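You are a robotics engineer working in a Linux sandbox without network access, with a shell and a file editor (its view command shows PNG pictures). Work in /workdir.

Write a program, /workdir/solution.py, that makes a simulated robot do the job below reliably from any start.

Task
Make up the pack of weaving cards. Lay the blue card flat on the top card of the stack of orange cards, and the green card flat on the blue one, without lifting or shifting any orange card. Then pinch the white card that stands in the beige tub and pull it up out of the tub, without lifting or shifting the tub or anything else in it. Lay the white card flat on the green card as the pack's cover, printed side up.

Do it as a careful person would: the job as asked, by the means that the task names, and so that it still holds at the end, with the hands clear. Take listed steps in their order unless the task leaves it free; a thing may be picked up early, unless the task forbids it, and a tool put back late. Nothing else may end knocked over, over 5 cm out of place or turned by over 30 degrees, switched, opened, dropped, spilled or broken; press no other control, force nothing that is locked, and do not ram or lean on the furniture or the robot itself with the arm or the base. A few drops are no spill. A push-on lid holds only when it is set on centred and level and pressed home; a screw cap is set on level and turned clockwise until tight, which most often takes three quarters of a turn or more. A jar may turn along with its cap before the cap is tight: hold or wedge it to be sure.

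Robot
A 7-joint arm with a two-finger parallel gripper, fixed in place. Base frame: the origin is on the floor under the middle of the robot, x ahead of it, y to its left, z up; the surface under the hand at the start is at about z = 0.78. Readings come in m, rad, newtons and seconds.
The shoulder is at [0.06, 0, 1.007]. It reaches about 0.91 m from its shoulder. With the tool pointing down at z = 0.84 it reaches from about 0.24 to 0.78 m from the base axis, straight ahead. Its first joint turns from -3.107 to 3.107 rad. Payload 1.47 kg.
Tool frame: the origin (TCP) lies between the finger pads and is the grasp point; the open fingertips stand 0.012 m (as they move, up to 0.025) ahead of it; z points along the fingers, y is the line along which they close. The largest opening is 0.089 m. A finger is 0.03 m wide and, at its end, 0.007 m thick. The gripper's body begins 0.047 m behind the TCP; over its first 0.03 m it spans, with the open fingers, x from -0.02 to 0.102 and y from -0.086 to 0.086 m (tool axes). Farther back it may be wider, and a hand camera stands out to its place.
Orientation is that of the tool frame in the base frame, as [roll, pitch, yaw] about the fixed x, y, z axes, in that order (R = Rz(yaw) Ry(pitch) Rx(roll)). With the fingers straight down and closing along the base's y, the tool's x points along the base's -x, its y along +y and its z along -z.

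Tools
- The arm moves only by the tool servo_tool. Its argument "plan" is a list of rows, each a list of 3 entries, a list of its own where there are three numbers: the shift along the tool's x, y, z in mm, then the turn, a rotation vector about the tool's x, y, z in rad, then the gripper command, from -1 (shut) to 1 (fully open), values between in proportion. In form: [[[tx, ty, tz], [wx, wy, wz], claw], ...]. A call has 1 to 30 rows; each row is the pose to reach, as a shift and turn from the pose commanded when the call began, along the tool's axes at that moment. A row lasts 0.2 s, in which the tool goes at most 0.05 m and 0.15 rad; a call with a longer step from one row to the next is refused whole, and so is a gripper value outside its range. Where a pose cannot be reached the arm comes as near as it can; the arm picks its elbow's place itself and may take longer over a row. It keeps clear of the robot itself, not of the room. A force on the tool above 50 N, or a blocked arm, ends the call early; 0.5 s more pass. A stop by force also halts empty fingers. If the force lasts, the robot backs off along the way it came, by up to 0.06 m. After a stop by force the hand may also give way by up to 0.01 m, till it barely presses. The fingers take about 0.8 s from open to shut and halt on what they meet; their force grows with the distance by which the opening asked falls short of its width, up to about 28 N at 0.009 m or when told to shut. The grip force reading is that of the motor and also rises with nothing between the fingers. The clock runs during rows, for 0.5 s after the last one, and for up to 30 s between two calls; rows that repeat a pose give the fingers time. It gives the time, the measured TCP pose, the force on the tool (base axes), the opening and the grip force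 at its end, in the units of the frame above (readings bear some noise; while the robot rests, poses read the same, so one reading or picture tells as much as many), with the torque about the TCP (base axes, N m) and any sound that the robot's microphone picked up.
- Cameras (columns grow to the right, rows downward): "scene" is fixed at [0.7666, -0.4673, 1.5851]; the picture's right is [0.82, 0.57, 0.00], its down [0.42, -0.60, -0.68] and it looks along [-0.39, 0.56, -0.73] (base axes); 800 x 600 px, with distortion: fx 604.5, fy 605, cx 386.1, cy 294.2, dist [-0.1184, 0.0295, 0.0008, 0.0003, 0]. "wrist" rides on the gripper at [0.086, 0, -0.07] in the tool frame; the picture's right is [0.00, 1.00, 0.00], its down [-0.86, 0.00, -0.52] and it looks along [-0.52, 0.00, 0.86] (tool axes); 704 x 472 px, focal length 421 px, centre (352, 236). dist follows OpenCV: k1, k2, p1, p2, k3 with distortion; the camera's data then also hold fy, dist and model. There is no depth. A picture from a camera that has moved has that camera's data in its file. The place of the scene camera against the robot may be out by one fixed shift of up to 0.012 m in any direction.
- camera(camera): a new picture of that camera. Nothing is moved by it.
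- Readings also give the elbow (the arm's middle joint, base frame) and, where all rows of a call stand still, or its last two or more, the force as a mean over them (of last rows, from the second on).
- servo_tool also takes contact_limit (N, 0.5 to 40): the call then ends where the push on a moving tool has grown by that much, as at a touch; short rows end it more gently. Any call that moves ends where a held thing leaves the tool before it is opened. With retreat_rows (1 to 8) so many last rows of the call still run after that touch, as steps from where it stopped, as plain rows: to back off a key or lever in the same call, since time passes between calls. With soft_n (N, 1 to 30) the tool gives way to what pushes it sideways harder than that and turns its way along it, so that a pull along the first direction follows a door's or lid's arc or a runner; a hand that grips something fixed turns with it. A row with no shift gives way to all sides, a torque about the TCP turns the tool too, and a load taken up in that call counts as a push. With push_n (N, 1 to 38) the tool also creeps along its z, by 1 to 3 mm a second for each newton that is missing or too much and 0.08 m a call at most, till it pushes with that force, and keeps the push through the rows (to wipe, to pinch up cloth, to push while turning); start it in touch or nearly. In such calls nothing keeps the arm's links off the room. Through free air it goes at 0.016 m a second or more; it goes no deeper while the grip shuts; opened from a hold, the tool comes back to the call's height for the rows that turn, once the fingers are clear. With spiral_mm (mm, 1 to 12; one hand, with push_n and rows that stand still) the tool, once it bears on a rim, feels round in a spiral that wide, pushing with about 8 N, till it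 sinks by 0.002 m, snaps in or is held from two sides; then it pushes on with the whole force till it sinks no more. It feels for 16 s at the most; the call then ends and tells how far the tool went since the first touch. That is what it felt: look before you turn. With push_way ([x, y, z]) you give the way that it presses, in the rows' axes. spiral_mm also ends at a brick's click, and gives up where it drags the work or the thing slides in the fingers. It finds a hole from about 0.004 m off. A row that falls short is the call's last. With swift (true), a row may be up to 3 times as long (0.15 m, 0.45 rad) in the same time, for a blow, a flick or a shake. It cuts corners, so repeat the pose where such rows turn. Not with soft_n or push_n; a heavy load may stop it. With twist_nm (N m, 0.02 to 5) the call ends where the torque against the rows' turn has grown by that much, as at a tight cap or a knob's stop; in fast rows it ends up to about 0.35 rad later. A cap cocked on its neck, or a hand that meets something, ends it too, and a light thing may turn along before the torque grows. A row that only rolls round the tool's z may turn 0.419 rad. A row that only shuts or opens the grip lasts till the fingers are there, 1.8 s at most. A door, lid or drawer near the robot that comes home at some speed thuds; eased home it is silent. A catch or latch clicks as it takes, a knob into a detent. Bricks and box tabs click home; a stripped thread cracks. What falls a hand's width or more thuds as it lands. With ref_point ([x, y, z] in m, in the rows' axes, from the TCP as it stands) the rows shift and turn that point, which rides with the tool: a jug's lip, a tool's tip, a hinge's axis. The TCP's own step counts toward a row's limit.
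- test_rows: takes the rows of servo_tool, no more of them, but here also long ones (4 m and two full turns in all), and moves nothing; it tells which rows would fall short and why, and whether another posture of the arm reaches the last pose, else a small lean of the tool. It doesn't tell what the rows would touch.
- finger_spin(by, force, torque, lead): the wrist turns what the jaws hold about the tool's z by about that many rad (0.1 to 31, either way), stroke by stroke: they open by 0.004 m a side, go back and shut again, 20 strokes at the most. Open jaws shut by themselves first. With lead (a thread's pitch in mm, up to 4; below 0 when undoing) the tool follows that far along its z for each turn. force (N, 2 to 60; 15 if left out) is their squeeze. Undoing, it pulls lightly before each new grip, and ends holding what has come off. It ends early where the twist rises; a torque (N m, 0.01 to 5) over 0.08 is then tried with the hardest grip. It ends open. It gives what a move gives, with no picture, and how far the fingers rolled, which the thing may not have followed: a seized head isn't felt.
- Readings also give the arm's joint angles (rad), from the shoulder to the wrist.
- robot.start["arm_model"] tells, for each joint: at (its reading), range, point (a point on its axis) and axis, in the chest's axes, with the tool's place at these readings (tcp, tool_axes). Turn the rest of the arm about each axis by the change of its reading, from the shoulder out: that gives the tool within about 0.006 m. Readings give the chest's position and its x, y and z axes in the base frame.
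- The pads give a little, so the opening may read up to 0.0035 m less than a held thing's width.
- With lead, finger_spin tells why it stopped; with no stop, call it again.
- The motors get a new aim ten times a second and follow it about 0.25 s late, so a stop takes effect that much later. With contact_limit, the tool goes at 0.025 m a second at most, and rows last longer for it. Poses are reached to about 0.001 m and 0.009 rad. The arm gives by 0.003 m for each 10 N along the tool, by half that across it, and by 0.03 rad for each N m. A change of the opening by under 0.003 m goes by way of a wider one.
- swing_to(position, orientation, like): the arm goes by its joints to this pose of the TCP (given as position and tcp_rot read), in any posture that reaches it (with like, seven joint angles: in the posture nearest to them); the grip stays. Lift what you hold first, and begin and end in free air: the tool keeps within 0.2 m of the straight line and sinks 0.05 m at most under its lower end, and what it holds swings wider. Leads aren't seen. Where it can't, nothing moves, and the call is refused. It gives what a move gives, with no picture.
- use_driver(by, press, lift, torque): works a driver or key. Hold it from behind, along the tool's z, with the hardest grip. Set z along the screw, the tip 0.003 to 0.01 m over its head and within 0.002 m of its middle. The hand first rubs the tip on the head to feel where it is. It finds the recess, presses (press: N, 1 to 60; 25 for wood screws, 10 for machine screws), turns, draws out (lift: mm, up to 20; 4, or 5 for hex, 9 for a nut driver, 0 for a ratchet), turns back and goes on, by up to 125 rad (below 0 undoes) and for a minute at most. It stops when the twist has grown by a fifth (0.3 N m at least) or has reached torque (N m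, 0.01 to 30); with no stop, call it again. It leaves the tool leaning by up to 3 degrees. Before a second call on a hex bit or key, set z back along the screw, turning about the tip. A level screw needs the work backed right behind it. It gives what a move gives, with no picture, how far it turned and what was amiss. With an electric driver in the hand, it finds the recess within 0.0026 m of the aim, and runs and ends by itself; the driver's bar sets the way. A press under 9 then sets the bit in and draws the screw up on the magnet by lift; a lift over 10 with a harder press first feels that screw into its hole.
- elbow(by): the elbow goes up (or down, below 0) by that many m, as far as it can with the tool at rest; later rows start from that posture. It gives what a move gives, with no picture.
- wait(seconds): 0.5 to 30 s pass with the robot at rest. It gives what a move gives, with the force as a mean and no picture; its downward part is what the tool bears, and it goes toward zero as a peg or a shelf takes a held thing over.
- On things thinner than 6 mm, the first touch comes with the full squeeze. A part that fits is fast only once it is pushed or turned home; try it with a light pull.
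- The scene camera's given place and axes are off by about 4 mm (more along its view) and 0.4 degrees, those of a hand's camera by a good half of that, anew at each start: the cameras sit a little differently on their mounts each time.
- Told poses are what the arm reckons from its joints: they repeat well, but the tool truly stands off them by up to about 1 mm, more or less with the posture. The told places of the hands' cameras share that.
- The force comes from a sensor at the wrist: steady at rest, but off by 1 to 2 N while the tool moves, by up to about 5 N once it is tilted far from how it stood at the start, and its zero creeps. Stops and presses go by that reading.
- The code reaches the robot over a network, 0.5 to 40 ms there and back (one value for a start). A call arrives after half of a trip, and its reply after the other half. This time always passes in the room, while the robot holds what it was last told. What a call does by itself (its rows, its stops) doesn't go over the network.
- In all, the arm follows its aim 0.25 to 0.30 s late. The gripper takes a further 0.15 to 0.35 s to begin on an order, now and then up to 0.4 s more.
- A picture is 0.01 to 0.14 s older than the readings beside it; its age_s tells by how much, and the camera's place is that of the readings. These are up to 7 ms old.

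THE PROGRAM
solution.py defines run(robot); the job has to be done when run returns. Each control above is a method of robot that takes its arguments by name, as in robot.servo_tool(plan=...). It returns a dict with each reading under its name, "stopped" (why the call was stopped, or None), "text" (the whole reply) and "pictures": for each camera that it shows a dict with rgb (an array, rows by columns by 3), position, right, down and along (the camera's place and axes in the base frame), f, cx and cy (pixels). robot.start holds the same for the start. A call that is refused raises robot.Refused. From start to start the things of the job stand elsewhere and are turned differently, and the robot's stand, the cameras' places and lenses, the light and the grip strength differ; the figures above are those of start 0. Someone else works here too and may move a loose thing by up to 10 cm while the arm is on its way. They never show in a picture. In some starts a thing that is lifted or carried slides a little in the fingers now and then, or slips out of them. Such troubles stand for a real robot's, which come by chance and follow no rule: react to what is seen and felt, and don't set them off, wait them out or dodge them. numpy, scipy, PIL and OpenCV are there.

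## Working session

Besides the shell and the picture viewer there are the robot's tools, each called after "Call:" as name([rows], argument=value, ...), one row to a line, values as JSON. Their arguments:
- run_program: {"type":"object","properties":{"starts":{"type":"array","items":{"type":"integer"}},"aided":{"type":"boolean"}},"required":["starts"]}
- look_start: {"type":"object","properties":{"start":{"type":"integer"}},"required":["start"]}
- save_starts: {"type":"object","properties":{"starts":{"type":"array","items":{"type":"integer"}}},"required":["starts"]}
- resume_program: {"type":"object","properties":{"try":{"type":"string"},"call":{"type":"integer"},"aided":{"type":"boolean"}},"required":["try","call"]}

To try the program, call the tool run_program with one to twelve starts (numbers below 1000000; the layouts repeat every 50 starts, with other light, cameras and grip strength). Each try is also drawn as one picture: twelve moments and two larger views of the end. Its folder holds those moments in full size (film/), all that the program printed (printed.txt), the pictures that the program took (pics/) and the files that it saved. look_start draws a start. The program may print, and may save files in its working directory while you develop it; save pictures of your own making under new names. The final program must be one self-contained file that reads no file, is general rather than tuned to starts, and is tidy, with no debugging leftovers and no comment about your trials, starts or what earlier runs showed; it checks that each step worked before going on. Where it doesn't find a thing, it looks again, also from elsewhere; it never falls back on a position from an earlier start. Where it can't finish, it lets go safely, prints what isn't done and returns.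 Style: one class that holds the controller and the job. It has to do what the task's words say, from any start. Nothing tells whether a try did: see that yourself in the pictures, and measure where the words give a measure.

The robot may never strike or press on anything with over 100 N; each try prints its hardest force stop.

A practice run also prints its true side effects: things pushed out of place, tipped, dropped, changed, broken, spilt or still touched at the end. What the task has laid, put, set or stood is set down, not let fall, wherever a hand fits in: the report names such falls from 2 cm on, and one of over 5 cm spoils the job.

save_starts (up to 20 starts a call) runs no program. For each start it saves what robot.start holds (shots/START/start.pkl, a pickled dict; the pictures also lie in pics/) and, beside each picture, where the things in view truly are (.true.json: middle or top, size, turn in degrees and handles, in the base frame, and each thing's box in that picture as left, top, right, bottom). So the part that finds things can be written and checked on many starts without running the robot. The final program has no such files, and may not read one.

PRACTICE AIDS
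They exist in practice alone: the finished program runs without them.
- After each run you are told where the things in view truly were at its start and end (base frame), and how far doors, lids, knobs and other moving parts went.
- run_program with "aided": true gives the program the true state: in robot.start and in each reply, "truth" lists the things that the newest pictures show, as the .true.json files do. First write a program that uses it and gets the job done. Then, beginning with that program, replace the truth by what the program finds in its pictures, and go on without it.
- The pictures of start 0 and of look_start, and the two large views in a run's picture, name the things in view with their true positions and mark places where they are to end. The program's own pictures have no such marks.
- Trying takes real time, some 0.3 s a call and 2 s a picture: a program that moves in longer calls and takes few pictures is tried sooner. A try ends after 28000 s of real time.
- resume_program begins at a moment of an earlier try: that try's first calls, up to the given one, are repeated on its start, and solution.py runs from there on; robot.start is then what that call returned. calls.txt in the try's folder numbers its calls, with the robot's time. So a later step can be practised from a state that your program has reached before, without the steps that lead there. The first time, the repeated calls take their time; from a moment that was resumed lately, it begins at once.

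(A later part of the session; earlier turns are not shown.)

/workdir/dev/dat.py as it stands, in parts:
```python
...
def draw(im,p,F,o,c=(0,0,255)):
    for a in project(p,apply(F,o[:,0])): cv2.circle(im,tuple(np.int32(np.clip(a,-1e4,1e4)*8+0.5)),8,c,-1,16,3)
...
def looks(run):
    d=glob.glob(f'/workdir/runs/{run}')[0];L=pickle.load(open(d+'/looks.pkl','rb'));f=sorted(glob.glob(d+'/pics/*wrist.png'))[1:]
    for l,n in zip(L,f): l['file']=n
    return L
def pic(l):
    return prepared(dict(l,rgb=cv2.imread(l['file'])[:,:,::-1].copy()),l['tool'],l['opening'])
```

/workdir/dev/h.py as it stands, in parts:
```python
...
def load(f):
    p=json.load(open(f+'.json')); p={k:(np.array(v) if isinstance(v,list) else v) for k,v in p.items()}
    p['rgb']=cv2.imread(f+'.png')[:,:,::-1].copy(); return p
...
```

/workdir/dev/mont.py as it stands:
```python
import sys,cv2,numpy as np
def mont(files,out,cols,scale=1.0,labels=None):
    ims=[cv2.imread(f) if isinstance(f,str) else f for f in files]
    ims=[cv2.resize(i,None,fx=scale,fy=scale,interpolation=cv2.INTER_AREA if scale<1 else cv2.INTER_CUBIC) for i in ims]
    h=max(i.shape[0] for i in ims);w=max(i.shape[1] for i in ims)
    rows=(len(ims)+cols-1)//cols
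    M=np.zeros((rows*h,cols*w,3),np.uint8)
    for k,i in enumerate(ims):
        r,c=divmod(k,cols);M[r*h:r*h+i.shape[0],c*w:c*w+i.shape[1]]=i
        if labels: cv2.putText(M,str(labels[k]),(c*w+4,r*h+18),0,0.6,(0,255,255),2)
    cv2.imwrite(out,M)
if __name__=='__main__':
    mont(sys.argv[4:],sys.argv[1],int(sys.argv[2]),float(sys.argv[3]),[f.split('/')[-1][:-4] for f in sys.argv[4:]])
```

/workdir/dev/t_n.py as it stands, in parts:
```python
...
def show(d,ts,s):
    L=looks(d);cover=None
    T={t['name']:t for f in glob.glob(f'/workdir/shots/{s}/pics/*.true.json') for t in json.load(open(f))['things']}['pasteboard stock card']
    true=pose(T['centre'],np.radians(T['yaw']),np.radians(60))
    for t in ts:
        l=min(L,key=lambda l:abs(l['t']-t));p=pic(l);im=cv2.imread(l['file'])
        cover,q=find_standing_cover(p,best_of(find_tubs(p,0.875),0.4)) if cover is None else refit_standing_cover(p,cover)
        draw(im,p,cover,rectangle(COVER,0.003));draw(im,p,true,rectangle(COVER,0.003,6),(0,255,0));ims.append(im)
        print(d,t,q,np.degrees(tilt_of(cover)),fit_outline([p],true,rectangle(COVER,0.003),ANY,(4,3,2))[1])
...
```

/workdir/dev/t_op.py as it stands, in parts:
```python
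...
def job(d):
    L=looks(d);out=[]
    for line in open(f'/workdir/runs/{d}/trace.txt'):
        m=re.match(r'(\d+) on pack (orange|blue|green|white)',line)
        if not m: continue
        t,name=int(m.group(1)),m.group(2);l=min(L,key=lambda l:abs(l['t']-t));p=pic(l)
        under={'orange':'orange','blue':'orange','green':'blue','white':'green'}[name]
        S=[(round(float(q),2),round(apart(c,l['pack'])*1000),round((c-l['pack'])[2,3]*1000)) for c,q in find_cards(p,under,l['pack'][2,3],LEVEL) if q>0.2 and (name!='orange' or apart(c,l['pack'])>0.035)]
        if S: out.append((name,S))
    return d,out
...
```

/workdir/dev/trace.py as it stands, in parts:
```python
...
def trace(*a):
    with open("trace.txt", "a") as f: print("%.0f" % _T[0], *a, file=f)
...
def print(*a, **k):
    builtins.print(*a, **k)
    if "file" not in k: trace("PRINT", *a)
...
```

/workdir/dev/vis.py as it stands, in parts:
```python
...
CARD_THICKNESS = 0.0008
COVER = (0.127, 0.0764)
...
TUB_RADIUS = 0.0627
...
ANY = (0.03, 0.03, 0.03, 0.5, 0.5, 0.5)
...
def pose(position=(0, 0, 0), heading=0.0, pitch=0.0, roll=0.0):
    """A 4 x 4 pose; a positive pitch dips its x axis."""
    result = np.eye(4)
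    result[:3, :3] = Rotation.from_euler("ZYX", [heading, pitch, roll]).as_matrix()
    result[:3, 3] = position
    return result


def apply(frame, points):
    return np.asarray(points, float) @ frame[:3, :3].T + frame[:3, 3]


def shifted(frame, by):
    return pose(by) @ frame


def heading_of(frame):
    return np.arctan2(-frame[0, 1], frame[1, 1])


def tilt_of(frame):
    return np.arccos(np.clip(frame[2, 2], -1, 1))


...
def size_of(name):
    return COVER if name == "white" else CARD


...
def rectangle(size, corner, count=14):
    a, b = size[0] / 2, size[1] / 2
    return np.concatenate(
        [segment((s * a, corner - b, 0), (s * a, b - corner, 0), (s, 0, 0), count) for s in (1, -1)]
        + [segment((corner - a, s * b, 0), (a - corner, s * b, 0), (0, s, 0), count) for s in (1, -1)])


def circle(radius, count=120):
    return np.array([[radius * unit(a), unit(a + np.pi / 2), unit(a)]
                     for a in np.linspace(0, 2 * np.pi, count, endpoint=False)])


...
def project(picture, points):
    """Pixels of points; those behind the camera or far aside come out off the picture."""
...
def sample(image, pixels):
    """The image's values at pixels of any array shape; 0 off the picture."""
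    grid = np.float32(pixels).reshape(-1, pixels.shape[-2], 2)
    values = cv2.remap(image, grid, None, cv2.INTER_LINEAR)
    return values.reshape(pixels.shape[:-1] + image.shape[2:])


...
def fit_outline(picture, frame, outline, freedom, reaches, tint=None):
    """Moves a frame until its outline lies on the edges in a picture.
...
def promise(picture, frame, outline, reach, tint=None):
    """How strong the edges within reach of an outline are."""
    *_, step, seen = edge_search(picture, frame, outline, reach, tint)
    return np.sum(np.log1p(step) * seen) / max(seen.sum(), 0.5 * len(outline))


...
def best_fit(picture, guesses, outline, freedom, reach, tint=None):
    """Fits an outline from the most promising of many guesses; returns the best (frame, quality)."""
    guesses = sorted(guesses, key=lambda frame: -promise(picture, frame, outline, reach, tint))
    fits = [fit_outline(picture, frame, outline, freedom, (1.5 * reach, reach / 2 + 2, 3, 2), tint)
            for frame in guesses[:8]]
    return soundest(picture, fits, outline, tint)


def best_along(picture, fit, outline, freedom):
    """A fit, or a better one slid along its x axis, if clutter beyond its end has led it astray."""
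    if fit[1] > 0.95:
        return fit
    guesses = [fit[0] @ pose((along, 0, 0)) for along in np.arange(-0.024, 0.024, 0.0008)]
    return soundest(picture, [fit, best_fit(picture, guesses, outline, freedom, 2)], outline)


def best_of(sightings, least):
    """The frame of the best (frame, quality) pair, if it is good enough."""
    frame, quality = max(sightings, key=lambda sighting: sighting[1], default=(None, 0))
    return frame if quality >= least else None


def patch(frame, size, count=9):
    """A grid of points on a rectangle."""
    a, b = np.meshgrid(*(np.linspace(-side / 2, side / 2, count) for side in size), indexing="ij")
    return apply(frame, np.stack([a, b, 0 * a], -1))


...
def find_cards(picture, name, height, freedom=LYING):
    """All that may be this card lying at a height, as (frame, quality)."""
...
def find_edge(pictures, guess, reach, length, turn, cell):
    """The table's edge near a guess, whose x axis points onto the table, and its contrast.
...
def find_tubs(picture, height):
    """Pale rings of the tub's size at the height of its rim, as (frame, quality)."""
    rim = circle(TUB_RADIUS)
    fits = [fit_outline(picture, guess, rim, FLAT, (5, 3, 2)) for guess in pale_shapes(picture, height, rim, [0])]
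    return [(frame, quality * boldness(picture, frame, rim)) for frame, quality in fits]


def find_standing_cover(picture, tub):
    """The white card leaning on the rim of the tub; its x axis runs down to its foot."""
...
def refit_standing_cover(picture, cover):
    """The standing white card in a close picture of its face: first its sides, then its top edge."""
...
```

```bash
cd /workdir/runs; cut -c1-200 041_start66/trace.txt | head -40; cat 040_start66/pics/035_wrist.json | head -c 600; echo; cat 040_start66/pics/044_wrist.json | head -c 600; echo; ls 040_start66 040_start66/film; sed -n 28,40p 041_start66/joints.txt | cut -c1-170
```

```text
31 on pack top orange [ 0.492 -1.393 -0.755]
31 edge [0.269 0.1   0.78 ] tub [0.362 0.095 0.875] pack [0.747 0.271 0.789] 6.582351219254483
36 blue at [0.4   0.52  0.781] inset 131.8 skew 11.4 berth [0.31 0.52] table 0.7800 overlap 0.00 room 88
51 blue at [0.293 0.517 0.78 ] inset 29.7 skew 1.2 berth [0.3  0.52] table 0.7788 overlap 0.00 room 82
60 blue at [0.273 0.516 0.78 ] inset 4.4 skew -0.1 berth [0.31 0.52] table 0.7788 overlap 0.00 room 83
68 blue at [0.275 0.517 0.78 ] inset 6.4 skew 0.1 berth [0.31 0.52] table 0.7788 overlap 0.00 room 82
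74 before pinch [ 0.802 -0.279  0.   ] q 1.00
78 pinch 0.0608 of 0.0612 [-0.4 -0.4  0.2]
81 hold [0.501 0.065 1.168] [ 0.017  0.722 -0.014] q 1.00 w 0.0608
86 hold [ 0.013  0.028 -0.013] [-0.139  0.018 -0.011] q 1.00 w 0.0608
86 dip 12.0 lacking -0.0
88 hold [ 0.078 -0.016  0.065] [ 0.095  0.145 -0.041] q 1.00 w 0.0608
88 dip 12.5 lacking -0.4
89 down [-0.552 -0.084 -0.497] [-0.1 -0.1  0.2] [0.187, 0.794, 0.258, 1.52, -0.653, 0.464, 0.747]
94 on pack top orange None
94 laid blue [(array([-1.136, -0.117,  0.   ]), 0, 1.0)]
101 green at [0.499 0.411 0.78 ] inset 231.2 skew -29.3 berth [0.31 0.41] table 0.7788 overlap 0.00 room 40
116 green at [0.393 0.4   0.78 ] inset 125.4 skew -1.1 berth [0.31 0.4 ] table 0.7788 overlap 0.00 room 157
130 green at [0.285 0.399 0.78 ] inset 15.8 skew 0.8 berth [0.31 0.4 ] table 0.7788 overlap 0.00 room 200
139 green at [0.277 0.399 0.78 ] inset 7.4 skew 0.1 berth [0.31 0.4 ] table 0.7788 overlap 0.00 room 201
145 before pinch [ 0.827 -0.297  0.   ] q 1.00
149 pinch 0.0608 of 0.0612 [-0.5 -0.5  0.7]
152 hold [ 0.64  -0.665  0.932] [-0.025 -0.108  0.121] q 1.00 w 0.0608
156 hold [0.033 0.015 0.025] [-0.211  0.271  0.008] q 1.00 w 0.0608
156 dip 11.5 lacking -0.2
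157 hold [ 0.029 -0.035 -0.048] [ 0.049 -0.252  0.054] q 0.97 w 0.0608
157 dip 11.5 lacking -0.4
159 down [-0.075  0.02  -0.065] [-0.9  0.3  0.1] [0.044, 0.833, 0.452, 1.504, -0.871, 0.534, 0.862]
164 on pack top blue None
164 laid green [(array([-0.771, -0.228,  0.   ]), 0, 1.0)]
168 tub [0.65, 0.02, 0.0, 0.03, 0.0]
168 cover [0.36  0.119 0.852] [-74.826  58.811] q 0.88 True
174 cover close [0.362 0.107 0.856] q 0.83 57.07199083794563 False
174 PRINT The white card: it is not to be seen in the tub.
180 tub [0.65, 0.02, 0.0, 0.02, 0.01]
180 cover [0.359 0.119 0.852] [-74.794  58.854] q 0.89 True
186 cover close [0.354 0.121 0.845] q 1.00 59.9096295233076 True
188 cover close [0.354 0.121 0.845] q 1.00 59.90954979241983 True
192 pinch 0.0760 of 0.0764 [-0.8  0.8  0.4]
196 hold [ 0.135 -0.493  0.294] [-0.189 -0.218  0.002] q 0.84 w 0.0760
{"position": [0.4766, 0.5577, 0.9702], "right": [0.4487, -0.8937, -0.0039], "down": [-0.7623, -0.385, 0.5203], "along": [-0.4665, -0.2306, -0.854], "f": 420.9, "cx": 352.0, "cy": 236.0, "age_s": 0.052}
{"position": [0.3531, 0.5764, 0.9681], "right": [0.6429, -0.766, -0.002], "down": [-0.6554, -0.5514, 0.5162], "along": [-0.3965, -0.3306, -0.8565], "f": 420.9, "cx": 352.0, "cy": 236.0, "age_s": 0.052}
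040_start66:
calls.txt
film
film.png
pics
printed.txt
solution.py

040_start66/film:
00_0s.png
01_17s.png
02_35s.png
03_59s.png
04_77s.png
05_95s.png
06_112s.png
07_134s.png
08_158s.png
09_197s.png
10_235s.png
11_266s.png
52.0 [0.301, 0.5165, 0.8219] [1.037, 0.506, 0.112, 1.791, -0.073, 0.855, 0.482] [0.1509, 0.1651, 1.238] [0.0, -0.2, -0.1] 0.02 0.1
53.4 [0.3007, 0.5178, 0.8096] [1.033, 0.524, 0.113, 1.808, -0.072, 0.808, 0.48] [0.1531, 0.1679, 1.235] [-0.2, 0.4, 0.2] 0.02 0.1
55.5 [0.301, 0.5182, 0.8046] [1.035, 0.534, 0.112, 1.806, -0.075, 0.798, 0.482] [0.154, 0.17, 1.2331] [-1.1, -2.6, 9.8] 0.02 0.2
57.2 [0.2825, 0.5196, 0.8046] [1.059, 0.515, 0.12, 1.84, -0.086, 0.782, 0.508] [0.147, 0.168, 1.236] [3.6, 0.4, 8.7] 0.02 0.5
58.8 [0.2779, 0.5184, 0.8096] [1.058, 0.503, 0.126, 1.841, -0.08, 0.803, 0.506] [0.1459, 0.1659, 1.2391] [-0.2, 0.6, -0.2] 0.02 0.0
59.9 [0.2785, 0.5169, 0.8985] [1.042, 0.368, 0.147, 1.766, -0.059, 1.011, 0.49] [0.1311, 0.1369, 1.262] [-0.2, -0.4, -0.5] 0.02 0.2
61.3 [0.2811, 0.5168, 0.8236] [1.04, 0.478, 0.14, 1.834, -0.084, 0.836, 0.503] [0.145, 0.1601, 1.243] [-0.4, 0.2, 0.1] 0.02 0.0
62.6 [0.2803, 0.5164, 0.8094] [1.042, 0.503, 0.138, 1.843, -0.089, 0.803, 0.506] [0.148, 0.1649, 1.239] [-0.4, -0.1, 0.2] 0.02 0.0
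64.8 [0.2812, 0.5178, 0.8046] [1.042, 0.513, 0.138, 1.841, -0.093, 0.789, 0.508] [0.149, 0.1669, 1.2371] [-1.1, -1.1, 7.9] 0.02 0.1
65.5 [0.2827, 0.5186, 0.8046] [1.04, 0.517, 0.14, 1.84, -0.091, 0.787, 0.503] [0.15, 0.167, 1.2359] [-3.3, -1.6, 9.0] 0.02 0.5
67.0 [0.2839, 0.5162, 0.8106] [1.035, 0.501, 0.14, 1.843, -0.089, 0.801, 0.501] [0.149, 0.164, 1.239] [-0.3, 0.2, 0.1] 0.02 0.0
68.2 [0.2834, 0.5162, 0.8993] [1.021, 0.37, 0.161, 1.763, -0.066, 1.009, 0.485] [0.1339, 0.1358, 1.2609] [-0.4, -0.2, -0.5] 0.02 0.0
69.6 [0.2822, 0.5159, 1.0487] [1.012, 0.295, 0.183, 1.436, -0.051, 1.41, 0.476] [0.1232, 0.1191, 1.2719] [-0.4, 0.1, -0.5] 0.02 0.0
```

```bash
cd /workdir/runs; sed -n 17,28p 041_start66/joints.txt | cut -c1-170; cat > /workdir/solution.py <<'E'
def run(robot):
    s=robot.start
    print(s.get("position"),s.get("tcp_rot"),s.get("contact_force"),s.get("stopped"))
    for c in ("scene","wrist"):
        r=robot.camera(camera=c)
        print([(t["name"],t["centre"],t.get("yaw")) for t in r["truth"] if "blue card" in t["name"]] if isinstance(r["truth"],list) else str(r["truth"])[:300])
E
```

```text
29.3 [0.69, 0.2656, 1.05] [0.691, 0.354, -0.304, 1.567, -0.079, 0.721, 0.361] [0.185, 0.0831, 1.2651] [-0.7, 0.0, 0.6] 0.0888 0.0
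31.0 [0.6901, 0.2645, 0.8561] [0.675, 0.59, -0.29, 1.805, -0.099, 0.253, 0.445] [0.2291, 0.1161, 1.2222] [0.1, -0.3, 0.3] 0.0888 0.0
32.8 [0.69, 0.2648, 1.0504] [0.674, 0.347, -0.281, 1.573, -0.106, 0.716, 0.375] [0.1841, 0.0799, 1.265] [-0.6, -0.2, 1.0] 0.0888 0.0
34.6 [0.3991, 0.5198, 1.0501] [0.991, 0.567, 0.007, 1.021, -0.007, 1.557, 0.527] [0.1701, 0.1689, 1.226] [-0.5, 0.1, 0.7] 0.0888 0.1
36.5 [0.4, 0.5208, 0.9] [0.979, 0.572, 0.019, 1.447, -0.012, 1.121, 0.531] [0.172, 0.1691, 1.225] [0.1, -0.1, 0.1] 0.02 0.0
37.7 [0.4074, 0.5197, 0.836] [0.96, 0.66, 0.024, 1.496, -0.007, 0.988, 0.517] [0.1859, 0.182, 1.207] [0.0, 0.4, 0.4] 0.02 0.2
39.1 [0.4079, 0.519, 0.8202] [0.965, 0.677, 0.019, 1.513, -0.017, 0.948, 0.524] [0.1869, 0.185, 1.2021] [-0.2, -0.2, -0.1] 0.02 0.1
41.3 [0.4087, 0.5206, 0.8046] [0.965, 0.703, 0.021, 1.518, -0.019, 0.913, 0.524] [0.19, 0.1889, 1.1972] [-0.5, -1.2, 8.5] 0.02 0.1
47.8 [0.2915, 0.5237, 0.8047] [1.072, 0.536, 0.096, 1.805, -0.079, 0.796, 0.511] [0.1491, 0.1733, 1.232] [2.6, -0.6, 9.2] 0.0204 0.6
49.4 [0.2881, 0.5218, 0.8101] [1.07, 0.518, 0.101, 1.81, -0.075, 0.812, 0.51] [0.147, 0.1701, 1.2349] [0.0, 0.2, -0.1] 0.02 0.0
50.6 [0.288, 0.5216, 0.8998] [1.056, 0.391, 0.12, 1.73, -0.058, 1.021, 0.497] [0.133, 0.1418, 1.2579] [-0.4, -0.2, 0.2] 0.02 0.1
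52.0 [0.301, 0.5165, 0.8219] [1.037, 0.506, 0.112, 1.791, -0.073, 0.855, 0.482] [0.1509, 0.1651, 1.238] [0.0, -0.2, -0.1] 0.02 0.1
```

Call:
resume_program(try="040_start66", call=33, aided=true)

```text
start 66: the program ran to its end; ended at 48 s after 2 calls; force stops 0; side effects: blank blue is still touched; stock card doesn't lie flat; picture: runs/042_start66/film.png
truly, at the start (base frame, m): blue card blank middle [0.401, 0.52, 0.78], turned -11.0 degrees; weaving card middle [0.749, 0.271, 0.789], turned -83.0 degrees; green card blank middle [0.501, 0.411, 0.78], turned 29.0 degrees; pasteboard stock card middle [0.355, 0.12, 0.845], turned -74.0 degrees; waste tub middle [0.363, 0.095, 0.828], turned -164.0 degrees; bead box lid middle [0.671, 0.123, 0.805], turned to -0.0 degrees (shut 0.0, open 170.0); red bead box middle [0.671, 0.12, 0.792], turned -91.0 degrees; black bead bag middle [0.78, 0.065, 0.786], turned -90.0 degrees; measuring jug middle [0.81, -0.128, 0.852], turned 180.0 degrees; gold bugle bead bag middle [0.78, 0.116, 0.783], turned -90.0 degrees; clear seed bead bag middle [0.782, 0.182, 0.783], turned -90.0 degrees; bead scale tare button middle [0.654, -0.325, 0.799], slid to -0.0 (shut 0.0, open 0.002); bead scale middle [0.74, -0.27, 0.789], turned -90.0 degrees; large pompom ring middle [0.853, 0.049, 0.781], turned -90.0 degrees; small pompom ring middle [0.856, 0.052, 0.783], turned -90.0 degrees; threading chart middle [0.633, 0.32, 0.78], its own corners [[0.577, 0.41, 0.78], [0.571, 0.234, 0.78], [0.689, 0.23, 0.78], [0.695, 0.406, 0.78]], 100% lying open
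truly, at the end (base frame, m): blue card blank middle [0.255, 0.503, 0.78], turned 5.0 degrees; weaving card middle [0.749, 0.271, 0.789], turned -83.0 degrees; waste tub middle [0.363, 0.095, 0.828], turned -164.0 degrees; lace bobbin bag middle [0.679, 0.467, 0.789], turned -90.0 degrees; threading chart middle [0.633, 0.32, 0.78], its own corners [[0.577, 0.41, 0.78], [0.571, 0.234, 0.78], [0.689, 0.23, 0.78], [0.695, 0.406, 0.78]], 100% lying open; sponge middle [0.5, 0.9, 0.796]
truly, parts that move: bead box lid turns from 0 (shut) to 170 (open) degrees: -0 at the start, -0 to -0 on the way, -0 at the end; bead scale tare button slides from 0 (shut) to 2 (open) mm: -0 at the start, -0 to -0 on the way, -0 at the end
[0.2909, 0.5239, 0.8045] [-3.14, -0.012, 0.696] [3.9, 1.3, 9.2] None
[('blue card blank', [0.255, 0.503, 0.78], 5.0)]
[('blue card blank', [0.255, 0.503, 0.78], 5.0)]
```

Call:
resume_program(try="040_start66", call=30, aided=true)

```text
start 66: the program ran to its end; ended at 38 s after 2 calls; force stops 0; side effects: stock card doesn't lie flat; picture: runs/043_start66/film.png
truly, at the start (base frame, m): blue card blank middle [0.401, 0.52, 0.78], turned -11.0 degrees; weaving card middle [0.749, 0.271, 0.789], turned -83.0 degrees; green card blank middle [0.501, 0.411, 0.78], turned 29.0 degrees; pasteboard stock card middle [0.355, 0.12, 0.845], turned -74.0 degrees; waste tub middle [0.363, 0.095, 0.828], turned -164.0 degrees; bead box lid middle [0.671, 0.123, 0.805], turned to -0.0 degrees (shut 0.0, open 170.0); red bead box middle [0.671, 0.12, 0.792], turned -91.0 degrees; black bead bag middle [0.78, 0.065, 0.786], turned -90.0 degrees; measuring jug middle [0.81, -0.128, 0.852], turned 180.0 degrees; gold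 bugle bead bag middle [0.78, 0.116, 0.783], turned -90.0 degrees; clear seed bead bag middle [0.782, 0.182, 0.783], turned -90.0 degrees; bead scale tare button middle [0.654, -0.325, 0.799], slid to -0.0 (shut 0.0, open 0.002); bead scale middle [0.74, -0.27, 0.789], turned -90.0 degrees; large pompom ring middle [0.853, 0.049, 0.781], turned -90.0 degrees; small pompom ring middle [0.856, 0.052, 0.783], turned -90.0 degrees; threading chart middle [0.633, 0.32, 0.78], its own corners [[0.577, 0.41, 0.78], [0.571, 0.234, 0.78], [0.689, 0.23, 0.78], [0.695, 0.406, 0.78]], 100% lying open
truly, at the end (base frame, m): blue card blank middle [0.341, 0.519, 0.78], turned -12.0 degrees; weaving card middle [0.749, 0.271, 0.789], turned -83.0 degrees; green card blank middle [0.501, 0.411, 0.78], turned 29.0 degrees; pasteboard stock card middle [0.355, 0.12, 0.845], turned -74.0 degrees; waste tub middle [0.363, 0.095, 0.828], turned -164.0 degrees; lace bobbin bag middle [0.679, 0.467, 0.789], turned -90.0 degrees; threading chart middle [0.633, 0.32, 0.78], its own corners [[0.577, 0.41, 0.78], [0.571, 0.234, 0.78], [0.689, 0.23, 0.78], [0.695, 0.406, 0.78]], 100% lying open; drop spindle middle [0.77, 0.479, 0.796], turned -13.0 degrees; sponge middle [0.5, 0.9, 0.796]; old card packet middle [0.794, 0.466, 0.782], turned -90.0 degrees; old shell piece bag middle [0.786, 0.373, 0.786], turned -90.0 degrees
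truly, parts that move: bead box lid turns from 0 (shut) to 170 (open) degrees: -0 at the start, -0 to -0 on the way, -0 at the end; bead scale tare button slides from 0 (shut) to 2 (open) mm: -0 at the start, -0 to -0 on the way, -0 at the end
[0.4084, 0.5197, 0.8351] [3.14, 0.0, 0.464] [-0.4, 0.4, 0.0] None
[('blue card blank', [0.342, 0.519, 0.78], -12.0)]
[('blue card blank', [0.341, 0.519, 0.78], -12.0)]
```

```bash
cd /workdir/dev; cat > t_e.py <<'E'
from dat import *
import os,re,json
def scores(picture,frame,reach=0.005,cell=0.0004,length=0.13):
    across = np.arange(-reach - 8 * cell, reach + 8.5 * cell, cell);along = np.arange(-length, length, 2 * cell)
    a, b = np.meshgrid(across, along, indexing="ij")
    pixels = project(picture, apply(frame, np.stack([a, b, 0 * a], -1)))
    seen = cv2.erode(sample(picture["free"], pixels), np.ones((9, 25))) > 0.5
    rect=sample(picture["colour"], pixels)
    step = np.linalg.norm(ndimage.gaussian_filter1d(cv2.blur(rect, (25, 1)), 1.2, 0, 1), axis=2)
    return rect,(np.sum(np.log1p(step) * seen, 1) + 15) / (seen.sum(1) + 30)
if __name__=='__main__':
    L=looks('041_start66');ims=[]
    for t in (51,60):
        l=min(L,key=lambda l:abs(l['t']-t));p=pic(l);im=cv2.imread(l['file'])
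        e=L[5]['edge'].copy();e=shifted(e,e[:3,1]*((l['loose']['blue']-e)[:3,3]@e[:3,1]));e[2,3]=l['table']
        r,s=scores(p,e);print(s.round(2));ims.append(np.vstack([im,cv2.resize(np.uint8(r[:,:,::-1]),(704,200))]))
        f,c=find_edge([p],e,0.005,0.13,0.007,0.0004);print((f-e)[:3,3]*1000,c,np.degrees(heading_of(f)),np.degrees(heading_of(e)))
    cv2.imwrite('a.png',np.hstack(ims))
E
python3 t_e.py
```

```text
Traceback (most recent call last):
  File "/workdir/dev/t_e.py", line 15, in <module>
    e=L[5]['edge'].copy();e=shifted(e,e[:3,1]*((l['loose']['blue']-e)[:3,3]@e[:3,1]));e[2,3]=l['table']
      ^^^^^^^^^^^^^^^^^
AttributeError: 'NoneType' object has no attribute 'copy'
```

View /workdir/dev/a.png

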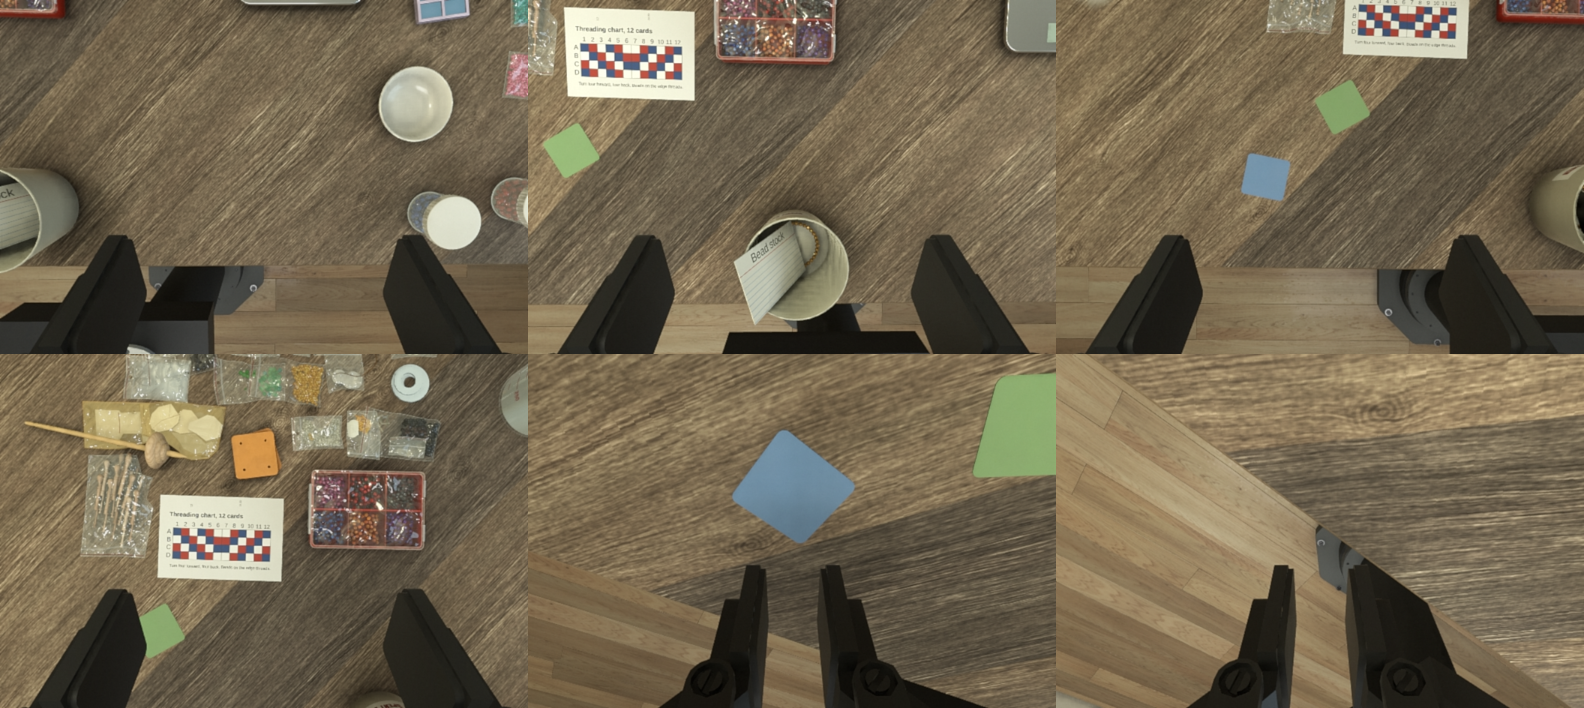

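```bash
cd /workdir/dev; sed -i "s/e=L\[5\]\['edge'\].copy()/e=[k['edge'] for k in L if k['edge'] is not None][0].copy()/" t_e.py; python3 t_e.py && echo ok
```

```text
[0.4  0.67 0.73 0.68 0.79 1.04 1.22 1.28 1.41 1.85 1.79 1.01 1.59 1.52 1.11 0.56 0.48 0.51 0.54 0.69 0.82 1.32 1.75 1.96 1.89 1.44 0.98 0.9  0.7  0.48 0.57 0.52 0.44 0.46 0.49 0.56 0.61 0.55 0.46
 0.42 0.38 0.21]
[-4.97  0.02  0.  ] 3.1799486992385653 -0.257831007808868 0.1432394487827083
[0.3  0.54 0.55 0.52 0.44 0.5  0.52 0.56 0.62 0.7  0.7  0.79 0.82 0.82 0.77 0.59 0.55 0.67 0.73 0.72 0.97 1.13 1.38 1.95 2.11 1.98 1.48 1.11 1.06 0.88 0.58 0.57 0.53 0.42 0.38 0.45 0.54 0.6  0.59
 0.52 0.43 0.23]
[ 1.32 -0.    0.  ] 3.6137904412121005 -0.08153630161476853 0.1432394487827083
ok
```

View /workdir/dev/a.png

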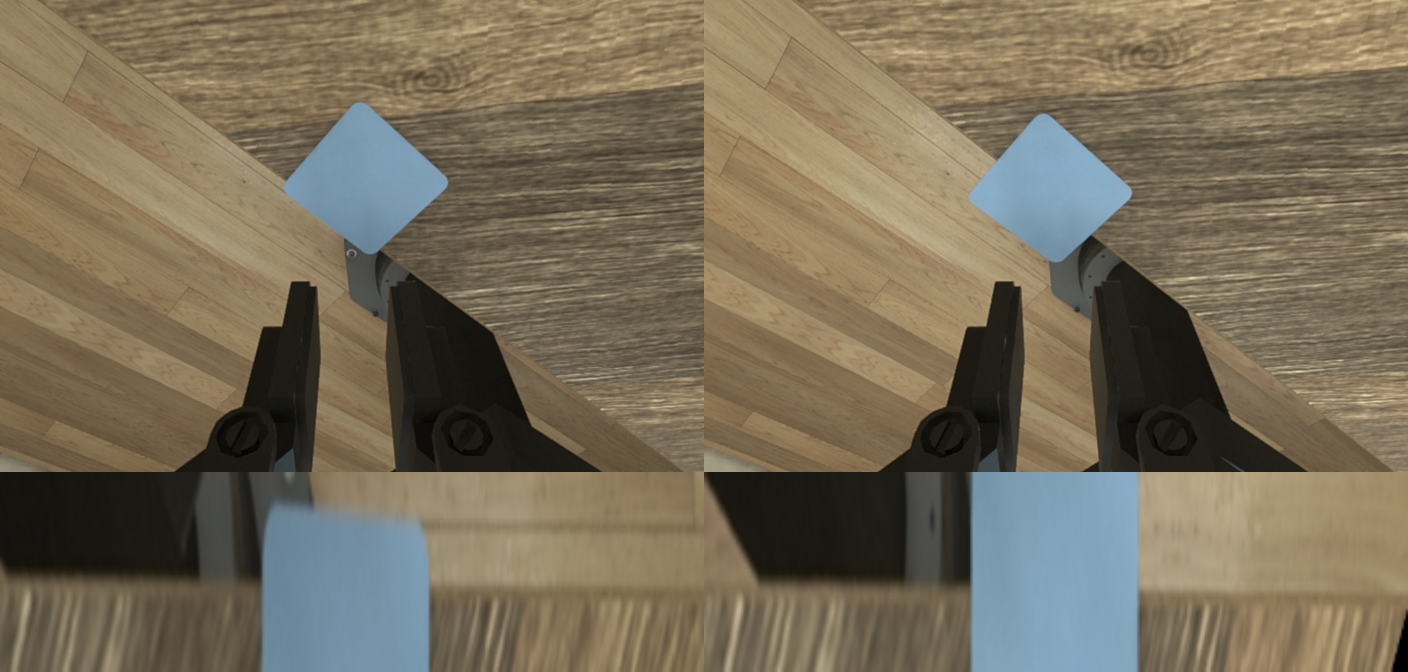

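```bash
cd /workdir/dev; cat > t_e2.py <<'E'
from dat import *
import os,re,json
from multiprocessing import Pool
def masked(p,card,size):
    free=p['free'].copy()
    cv2.fillConvexPoly(free,cv2.convexHull(np.int32(project(p,patch(card,np.add(size,0.006),2).reshape(-1,3)))),0)
    return dict(p,free=free)
def job(d):
    s=int(d.split('start')[1])%50
    T=[t for f in glob.glob(f'/workdir/shots/{s}/pics/*.true.json') for t in json.load(open(f))['things'] if t['name']=='weaving card']
    if not T: return []
    true=min((0.699,0.749,0.799),key=lambda x:abs(x-T[0]['centre'][0]))-0.479
    L=looks(d);E=[k['edge'] for k in L if k['edge'] is not None]
    if not E: return []
    e0=E[0];out=[];prev=None
    for line in open(f'/workdir/runs/{d}/trace.txt'):
        m=re.match(r'(\d+) (blue|green|white) at \[(.*?)\] inset (\S+)',line)
        if not m: continue
        t,name=int(m.group(1)),m.group(2);c=np.array(m.group(3).split(),float)
        i=min(range(len(L)),key=lambda i:abs(L[i]['t']-t));l=L[i];p=pic(l)
        card=L[i+1]['loose'].get(name) if i+1<len(L) else None
        S=find_cards(p,name,l['table']+CARD_THICKNESS);card=best_of(S,0.3)
        if card is None: continue
        pm=masked(p,card,size_of(name))
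        if float(m.group(4))<60 and abs(c[1])>0.27:
            e=shifted(e0,e0[:3,1]*((c-e0[:3,3])@e0[:3,1]));e[2,3]=l['table']
            r=[e[0,3]-true,c[0]-float(m.group(4))/1000-true]
            for P in ([p],[pm],[pm]+([prev] if prev else [])):
                f,k=find_edge(P,e,0.005,0.13,0.007,0.0004);r.append(f[0,3]-true)
            out.append((d,t,np.array(r)*1000,k))
        prev=pm
    return out
D=[os.path.basename(d) for d in sorted(glob.glob('/workdir/runs/0[234]*')) if os.path.exists(d+'/looks.pkl') and d.split('/')[-1][:3] in '021 022 023 024 025 026 027 031 032 033 034 035 037 038 041']
with Pool(2) as P: R=sum(P.map(job,D),[])
A=np.array([r[2] for r in R]);print(len(D),len(A));print('survey used A B D');print('mean',A.mean(0),'sd',A.std(0),'min',A.min(0),'max',A.max(0))
for r in R:
    if np.abs(r[2]).max()>2.5: print(r[0],r[1],r[2].round(1),round(r[3],1))
E
time python3 t_e2.py
```

```text
55 277
survey used A B D
mean [1.01 0.71 0.7  0.76 0.9 ] sd [1.2  1.02 1.   0.79 0.77] min [-1.86 -6.7  -6.85 -2.75 -2.11] max [4.33 3.1  2.76 2.73 2.75]
021_start20 175 [ 0.5 -2.5 -3.   0.5  0.7] 2.5
021_start9 137 [ 2.4  2.2 -1.7 -1.7  2.7] 2.2
021_start9 178 [2.6 1.6 1.5 1.5 1.3] 3.6
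021_start9 190 [2.6 1.1 0.8 0.9 1.2] 3.2
021_start9 198 [2.6 1.  0.5 0.5 0.4] 3.1
023_start23 164 [0.8 2.2 2.3 2.3 2.6] 1.9
024_start13 189 [ 0.7  1.1  0.8 -2.8  0.9] 2.1
024_start27 76 [2.5 2.  1.5 1.5 1.8] 2.8
024_start27 86 [2.5 1.3 1.1 1.1 1.2] 3.3
024_start27 94 [2.5 1.4 1.1 1.1 1.1] 3.6
024_start28 60 [0.8 3.1 2.7 2.7 2.7] 3.1
024_start28 69 [0.8 2.5 2.  2.  2.3] 2.6
027_start37 70 [2.8 1.5 1.5 1.5 1.9] 3.3
027_start37 79 [2.8 1.2 1.5 1.4 1.4] 3.3
027_start37 215 [2.8 1.6 1.9 1.9 2. ] 2.6
027_start37 224 [2.8 1.4 1.7 1.7 1.8] 3.3
031_start34 40 [2.5 1.  1.2 1.2 1.5] 3.2
031_start34 51 [2.5 1.3 0.9 0.9 1. ] 4.5
031_start34 59 [2.5 0.6 1.  1.  0.9] 5.0
031_start34 132 [2.5 0.7 0.8 0.7 1.1] 3.5
031_start34 141 [2.5 0.5 0.7 0.7 0.7] 4.4
032_start61 66 [-0.5 -4.8 -5.   0.   0.8] 3.2
033_start51 97 [4.3 2.6 2.4 2.4 2.6] 2.9
033_start51 106 [4.3 2.5 2.8 2.7 2.5] 3.5
033_start51 158 [ 2.8 -1.  -1.1 -1.1 -1.5] 2.2
033_start51 170 [ 2.8 -0.5 -0.9 -0.9 -1. ] 3.7
033_start51 180 [ 2.8 -0.3  0.1  0.5 -0.3] 3.8
033_start52 55 [ 0.6 -3.6 -3.3  0.8  1.3] 2.7
033_start60 54 [2.8 1.9 1.8 1.8 2.3] 3.7
033_start60 64 [2.8 1.  0.7 0.7 1.3] 4.2
033_start60 73 [2.8 0.6 0.8 0.8 0.7] 4.7
033_start60 119 [2.9 1.5 1.5 1.5 1.8] 2.1
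033_start60 130 [2.9 1.  1.6 1.4 1.5] 4.1
033_start60 138 [2.9 1.  1.1 1.1 1.3] 4.4
037_start1 120 [1.9 2.7 2.3 2.3 2.1] 3.5
037_start1 251 [1.9 2.8 2.4 2.3 2.1] 2.8
037_start1 320 [1.9 2.7 2.2 2.2 2.1] 2.8
037_start9 51 [2.6 0.4 0.9 0.9 1.1] 3.4
037_start9 61 [2.6 0.3 0.6 0.6 0.7] 3.3
037_start9 95 [2.8 1.3 1.1 1.1 1.2] 3.4
037_start9 106 [2.8 0.9 0.6 0.6 0.9] 3.1
037_start9 114 [2.8 1.  0.8 0.8 0.7] 2.7
041_start66 51 [-1.9 -6.7 -6.9 -1.  -0.8] 3.2
real	0m47.935s
user	1m30.686s
sys	0m1.322s
```

```bash
cd /workdir/runs; python3 - <<'E'
import glob,re,numpy as np
R=[]
for f in sorted(glob.glob('0[234]*/trace.txt')):
    if f[:3] not in '021 022 023 024 025 026 027 031 032 033 034 035 037 038 041': continue
    prev=None
    for l in open(f):
        m=re.match(r'(\d+) (blue|green|white) at \[(.*?)\] inset (\S+) skew (\S+)',l)
        if m:
            cur=(m.group(2),float(m.group(4)),float(m.group(5)))
            if prev and prev[0]==cur[0] and cur[0]!='white' and cur[1]<14: R.append((cur[1],prev[1],prev[2],f[:12]))
            prev=cur
        elif 'pinch' in l: prev=None
A=np.array([r[:3] for r in R]);print(len(A))
for lo,hi in ((0,12),(12,25),(25,50),(50,90),(90,140)):
    s=A[(A[:,1]>=lo)&(A[:,1]<hi),0]
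    if len(s): print(lo,hi,len(s),'mean %.1f sd %.1f min %.1f'%(s.mean(),s.std(),s.min()))
for r in sorted(R)[:12]: print(r)
E
```

```text
162
0 12 32 mean 8.0 sd 0.8 min 5.3
12 25 66 mean 8.6 sd 0.7 min 7.4
25 50 41 mean 10.1 sd 2.0 min 4.4
50 90 21 mean 12.1 sd 1.1 min 10.0
90 140 1 mean 13.3 sd 0.0 min 13.3
(4.4, 29.7, 1.2, '041_start66/')
(5.0, 29.5, 1.1, '021_start20/')
(5.3, 7.8, 7.2, '037_start5/t')
(5.8, 30.8, 1.8, '032_start61/')
(6.0, 29.6, 1.2, '033_start52/')
(6.4, 4.4, -0.1, '041_start66/')
(7.3, 11.5, -0.0, '033_start51/')
(7.4, 10.7, 0.4, '031_start34/')
(7.4, 13.0, 0.4, '033_start60/')
(7.4, 15.8, 0.8, '041_start66/')
(7.5, 10.0, 0.9, '033_start56/')
(7.5, 14.0, 1.4, '032_start68/')
```

```bash
cd /workdir/dev; cat > t_n.py <<'E'
from dat import *
import re,json,sys
ims=[]
def show(d,ts,s):
    L=looks(d);cover=None
    T={t['name']:t for f in glob.glob(f'/workdir/shots/{s}/pics/*.true.json') for t in json.load(open(f))['things']}['pasteboard stock card']
    true=pose(T['centre'],np.radians(T['yaw']),np.radians(60))
    for t in ts:
        l=min(L,key=lambda l:abs(l['t']-t));p=pic(l);im=cv2.imread(l['file'])
        first=cover is None
        if first: tub=best_of(find_tubs(p,0.875),0.4)
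        cover,q=find_standing_cover(p,tub) if first else refit_standing_cover(p,cover)
        draw(im,p,cover,rectangle(COVER,0.003));draw(im,p,true,rectangle(COVER,0.003,6),(0,255,0))
        if first:
            draw(im,p,tub,circle(TUB_RADIUS,40),(255,0,0))
            c=project(p,true[:3,3]).astype(int);im=cv2.resize(im[c[1]-118:c[1]+118,c[0]-176:c[0]+176],None,fx=2,fy=2,interpolation=cv2.INTER_CUBIC)
        ims.append(im)
        f,q2=fit_outline(p,true,rectangle(COVER,0.003),ANY,(4,3,2))
        print(d,t,q,np.degrees(tilt_of(cover)),promise(p,cover,rectangle(COVER,0.003),2),q2,(f-true)[:3,3]*1000,promise(p,f,rectangle(COVER,0.003),2))
show(sys.argv[1],[int(a) for a in sys.argv[2:]],int(sys.argv[1].split('start')[1])%50)
cv2.imwrite('a.png',np.hstack(ims))
E
python3 t_n.py 041_start66 168 174
```

```text
041_start66 168 0.875 58.81044950007678 4.428005763462612 0.9464285714285714 [0.79 0.95 2.46] 4.595212663922991
041_start66 174 0.8333333333333334 57.07288235612158 3.821569654676649 1.0 [-0.48  0.82  0.1 ] 4.730076325245393
```

View /workdir/dev/a.png

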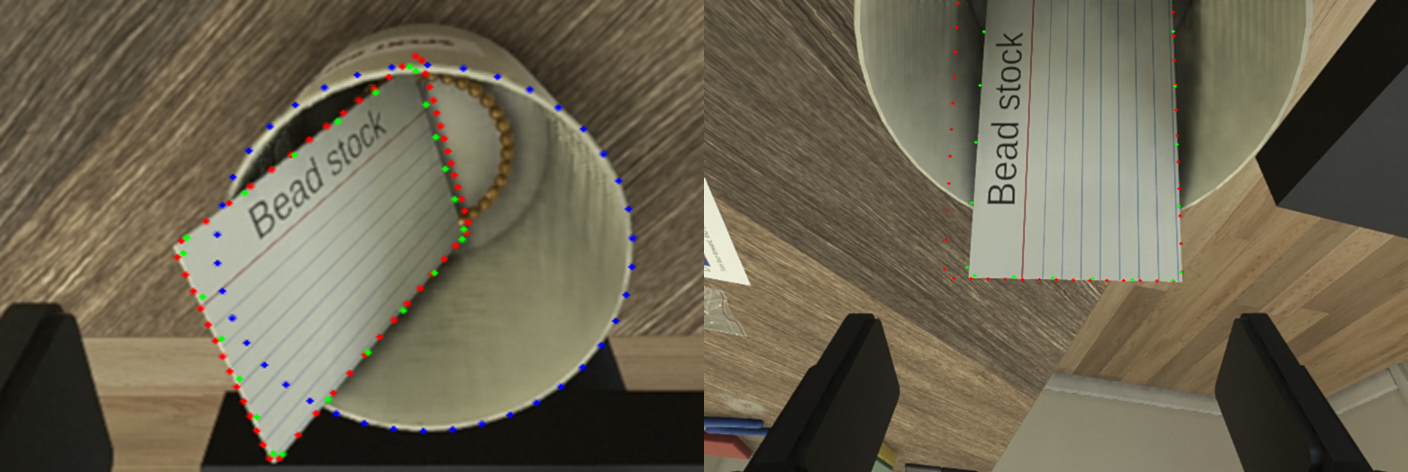

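```bash
cd /workdir/dev; cat > t_cov2.py <<'E'
from dat import *
import os,json,re,vis
from multiprocessing import Pool
def refit(picture, cover, asides, outs):
    outline, freedom = rectangle(COVER, 0.003), (0.01, 0.01, 0.01, 0.05, 0.1, 0.05)
    guesses = [cover @ pose((along - COVER[0] / 2, aside, out), 0, pitch) @ pose((COVER[0] / 2, 0, 0))
               for along in np.arange(-0.012, 0.013, 0.004) for out in outs for aside in asides
               for pitch in np.radians([-6, 0, 6])]
    return best_along(picture, best_fit(picture, guesses, outline, freedom, 10), outline, freedom)
V=[((0,),(-0.006,0,0.006)),((-0.005,0,0.005),(-0.008,0,0.008))]
def job(d):
    s=int(d.split('start')[1])%50;rng=np.random.default_rng(s)
    T={t['name']:t for f in glob.glob(f'/workdir/shots/{s}/pics/*.true.json') for t in json.load(open(f))['things']}.get('pasteboard stock card')
    ts=[int(l.split()[0]) for l in open(f'/workdir/runs/{d}/trace.txt') if re.match(r'\d+ cover close',l)]
    if not ts or T is None: return []
    true=pose(T['centre'],np.radians(T['yaw']),np.radians(60));L=looks(d)
    p=pic(min(L,key=lambda l:abs(l['t']-ts[0])));out=[]
    for k in range(5):
        g=shifted(true,rng.uniform(-1,1,3)*(0.006,0.006,0.009))@pose((0,0,0),*np.radians(rng.uniform(-2,2,3)))
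        out.append([np.linalg.norm((refit(p,g,*v)[0]-true)[:3,3])*1000 for v in V])
    return out
D=[os.path.basename(d) for d in sorted(glob.glob('/workdir/runs/03[2378]*')+glob.glob('/workdir/runs/027*')+glob.glob('/workdir/runs/041*')) if os.path.exists(d+'/looks.pkl')]
with Pool(2) as P: R=np.array(sum(P.map(job,D),[]))
print(len(R),(R>4).sum(0),np.median(R,0),R[R[:,1]>4].round().tolist())
E
time python3 t_cov2.py
```

```text
160 [32  2] [1.16 1.08] [[2.0, 6.0], [13.0, 6.0]]
real	1m1.901s
user	1m58.662s
sys	0m0.187s
```

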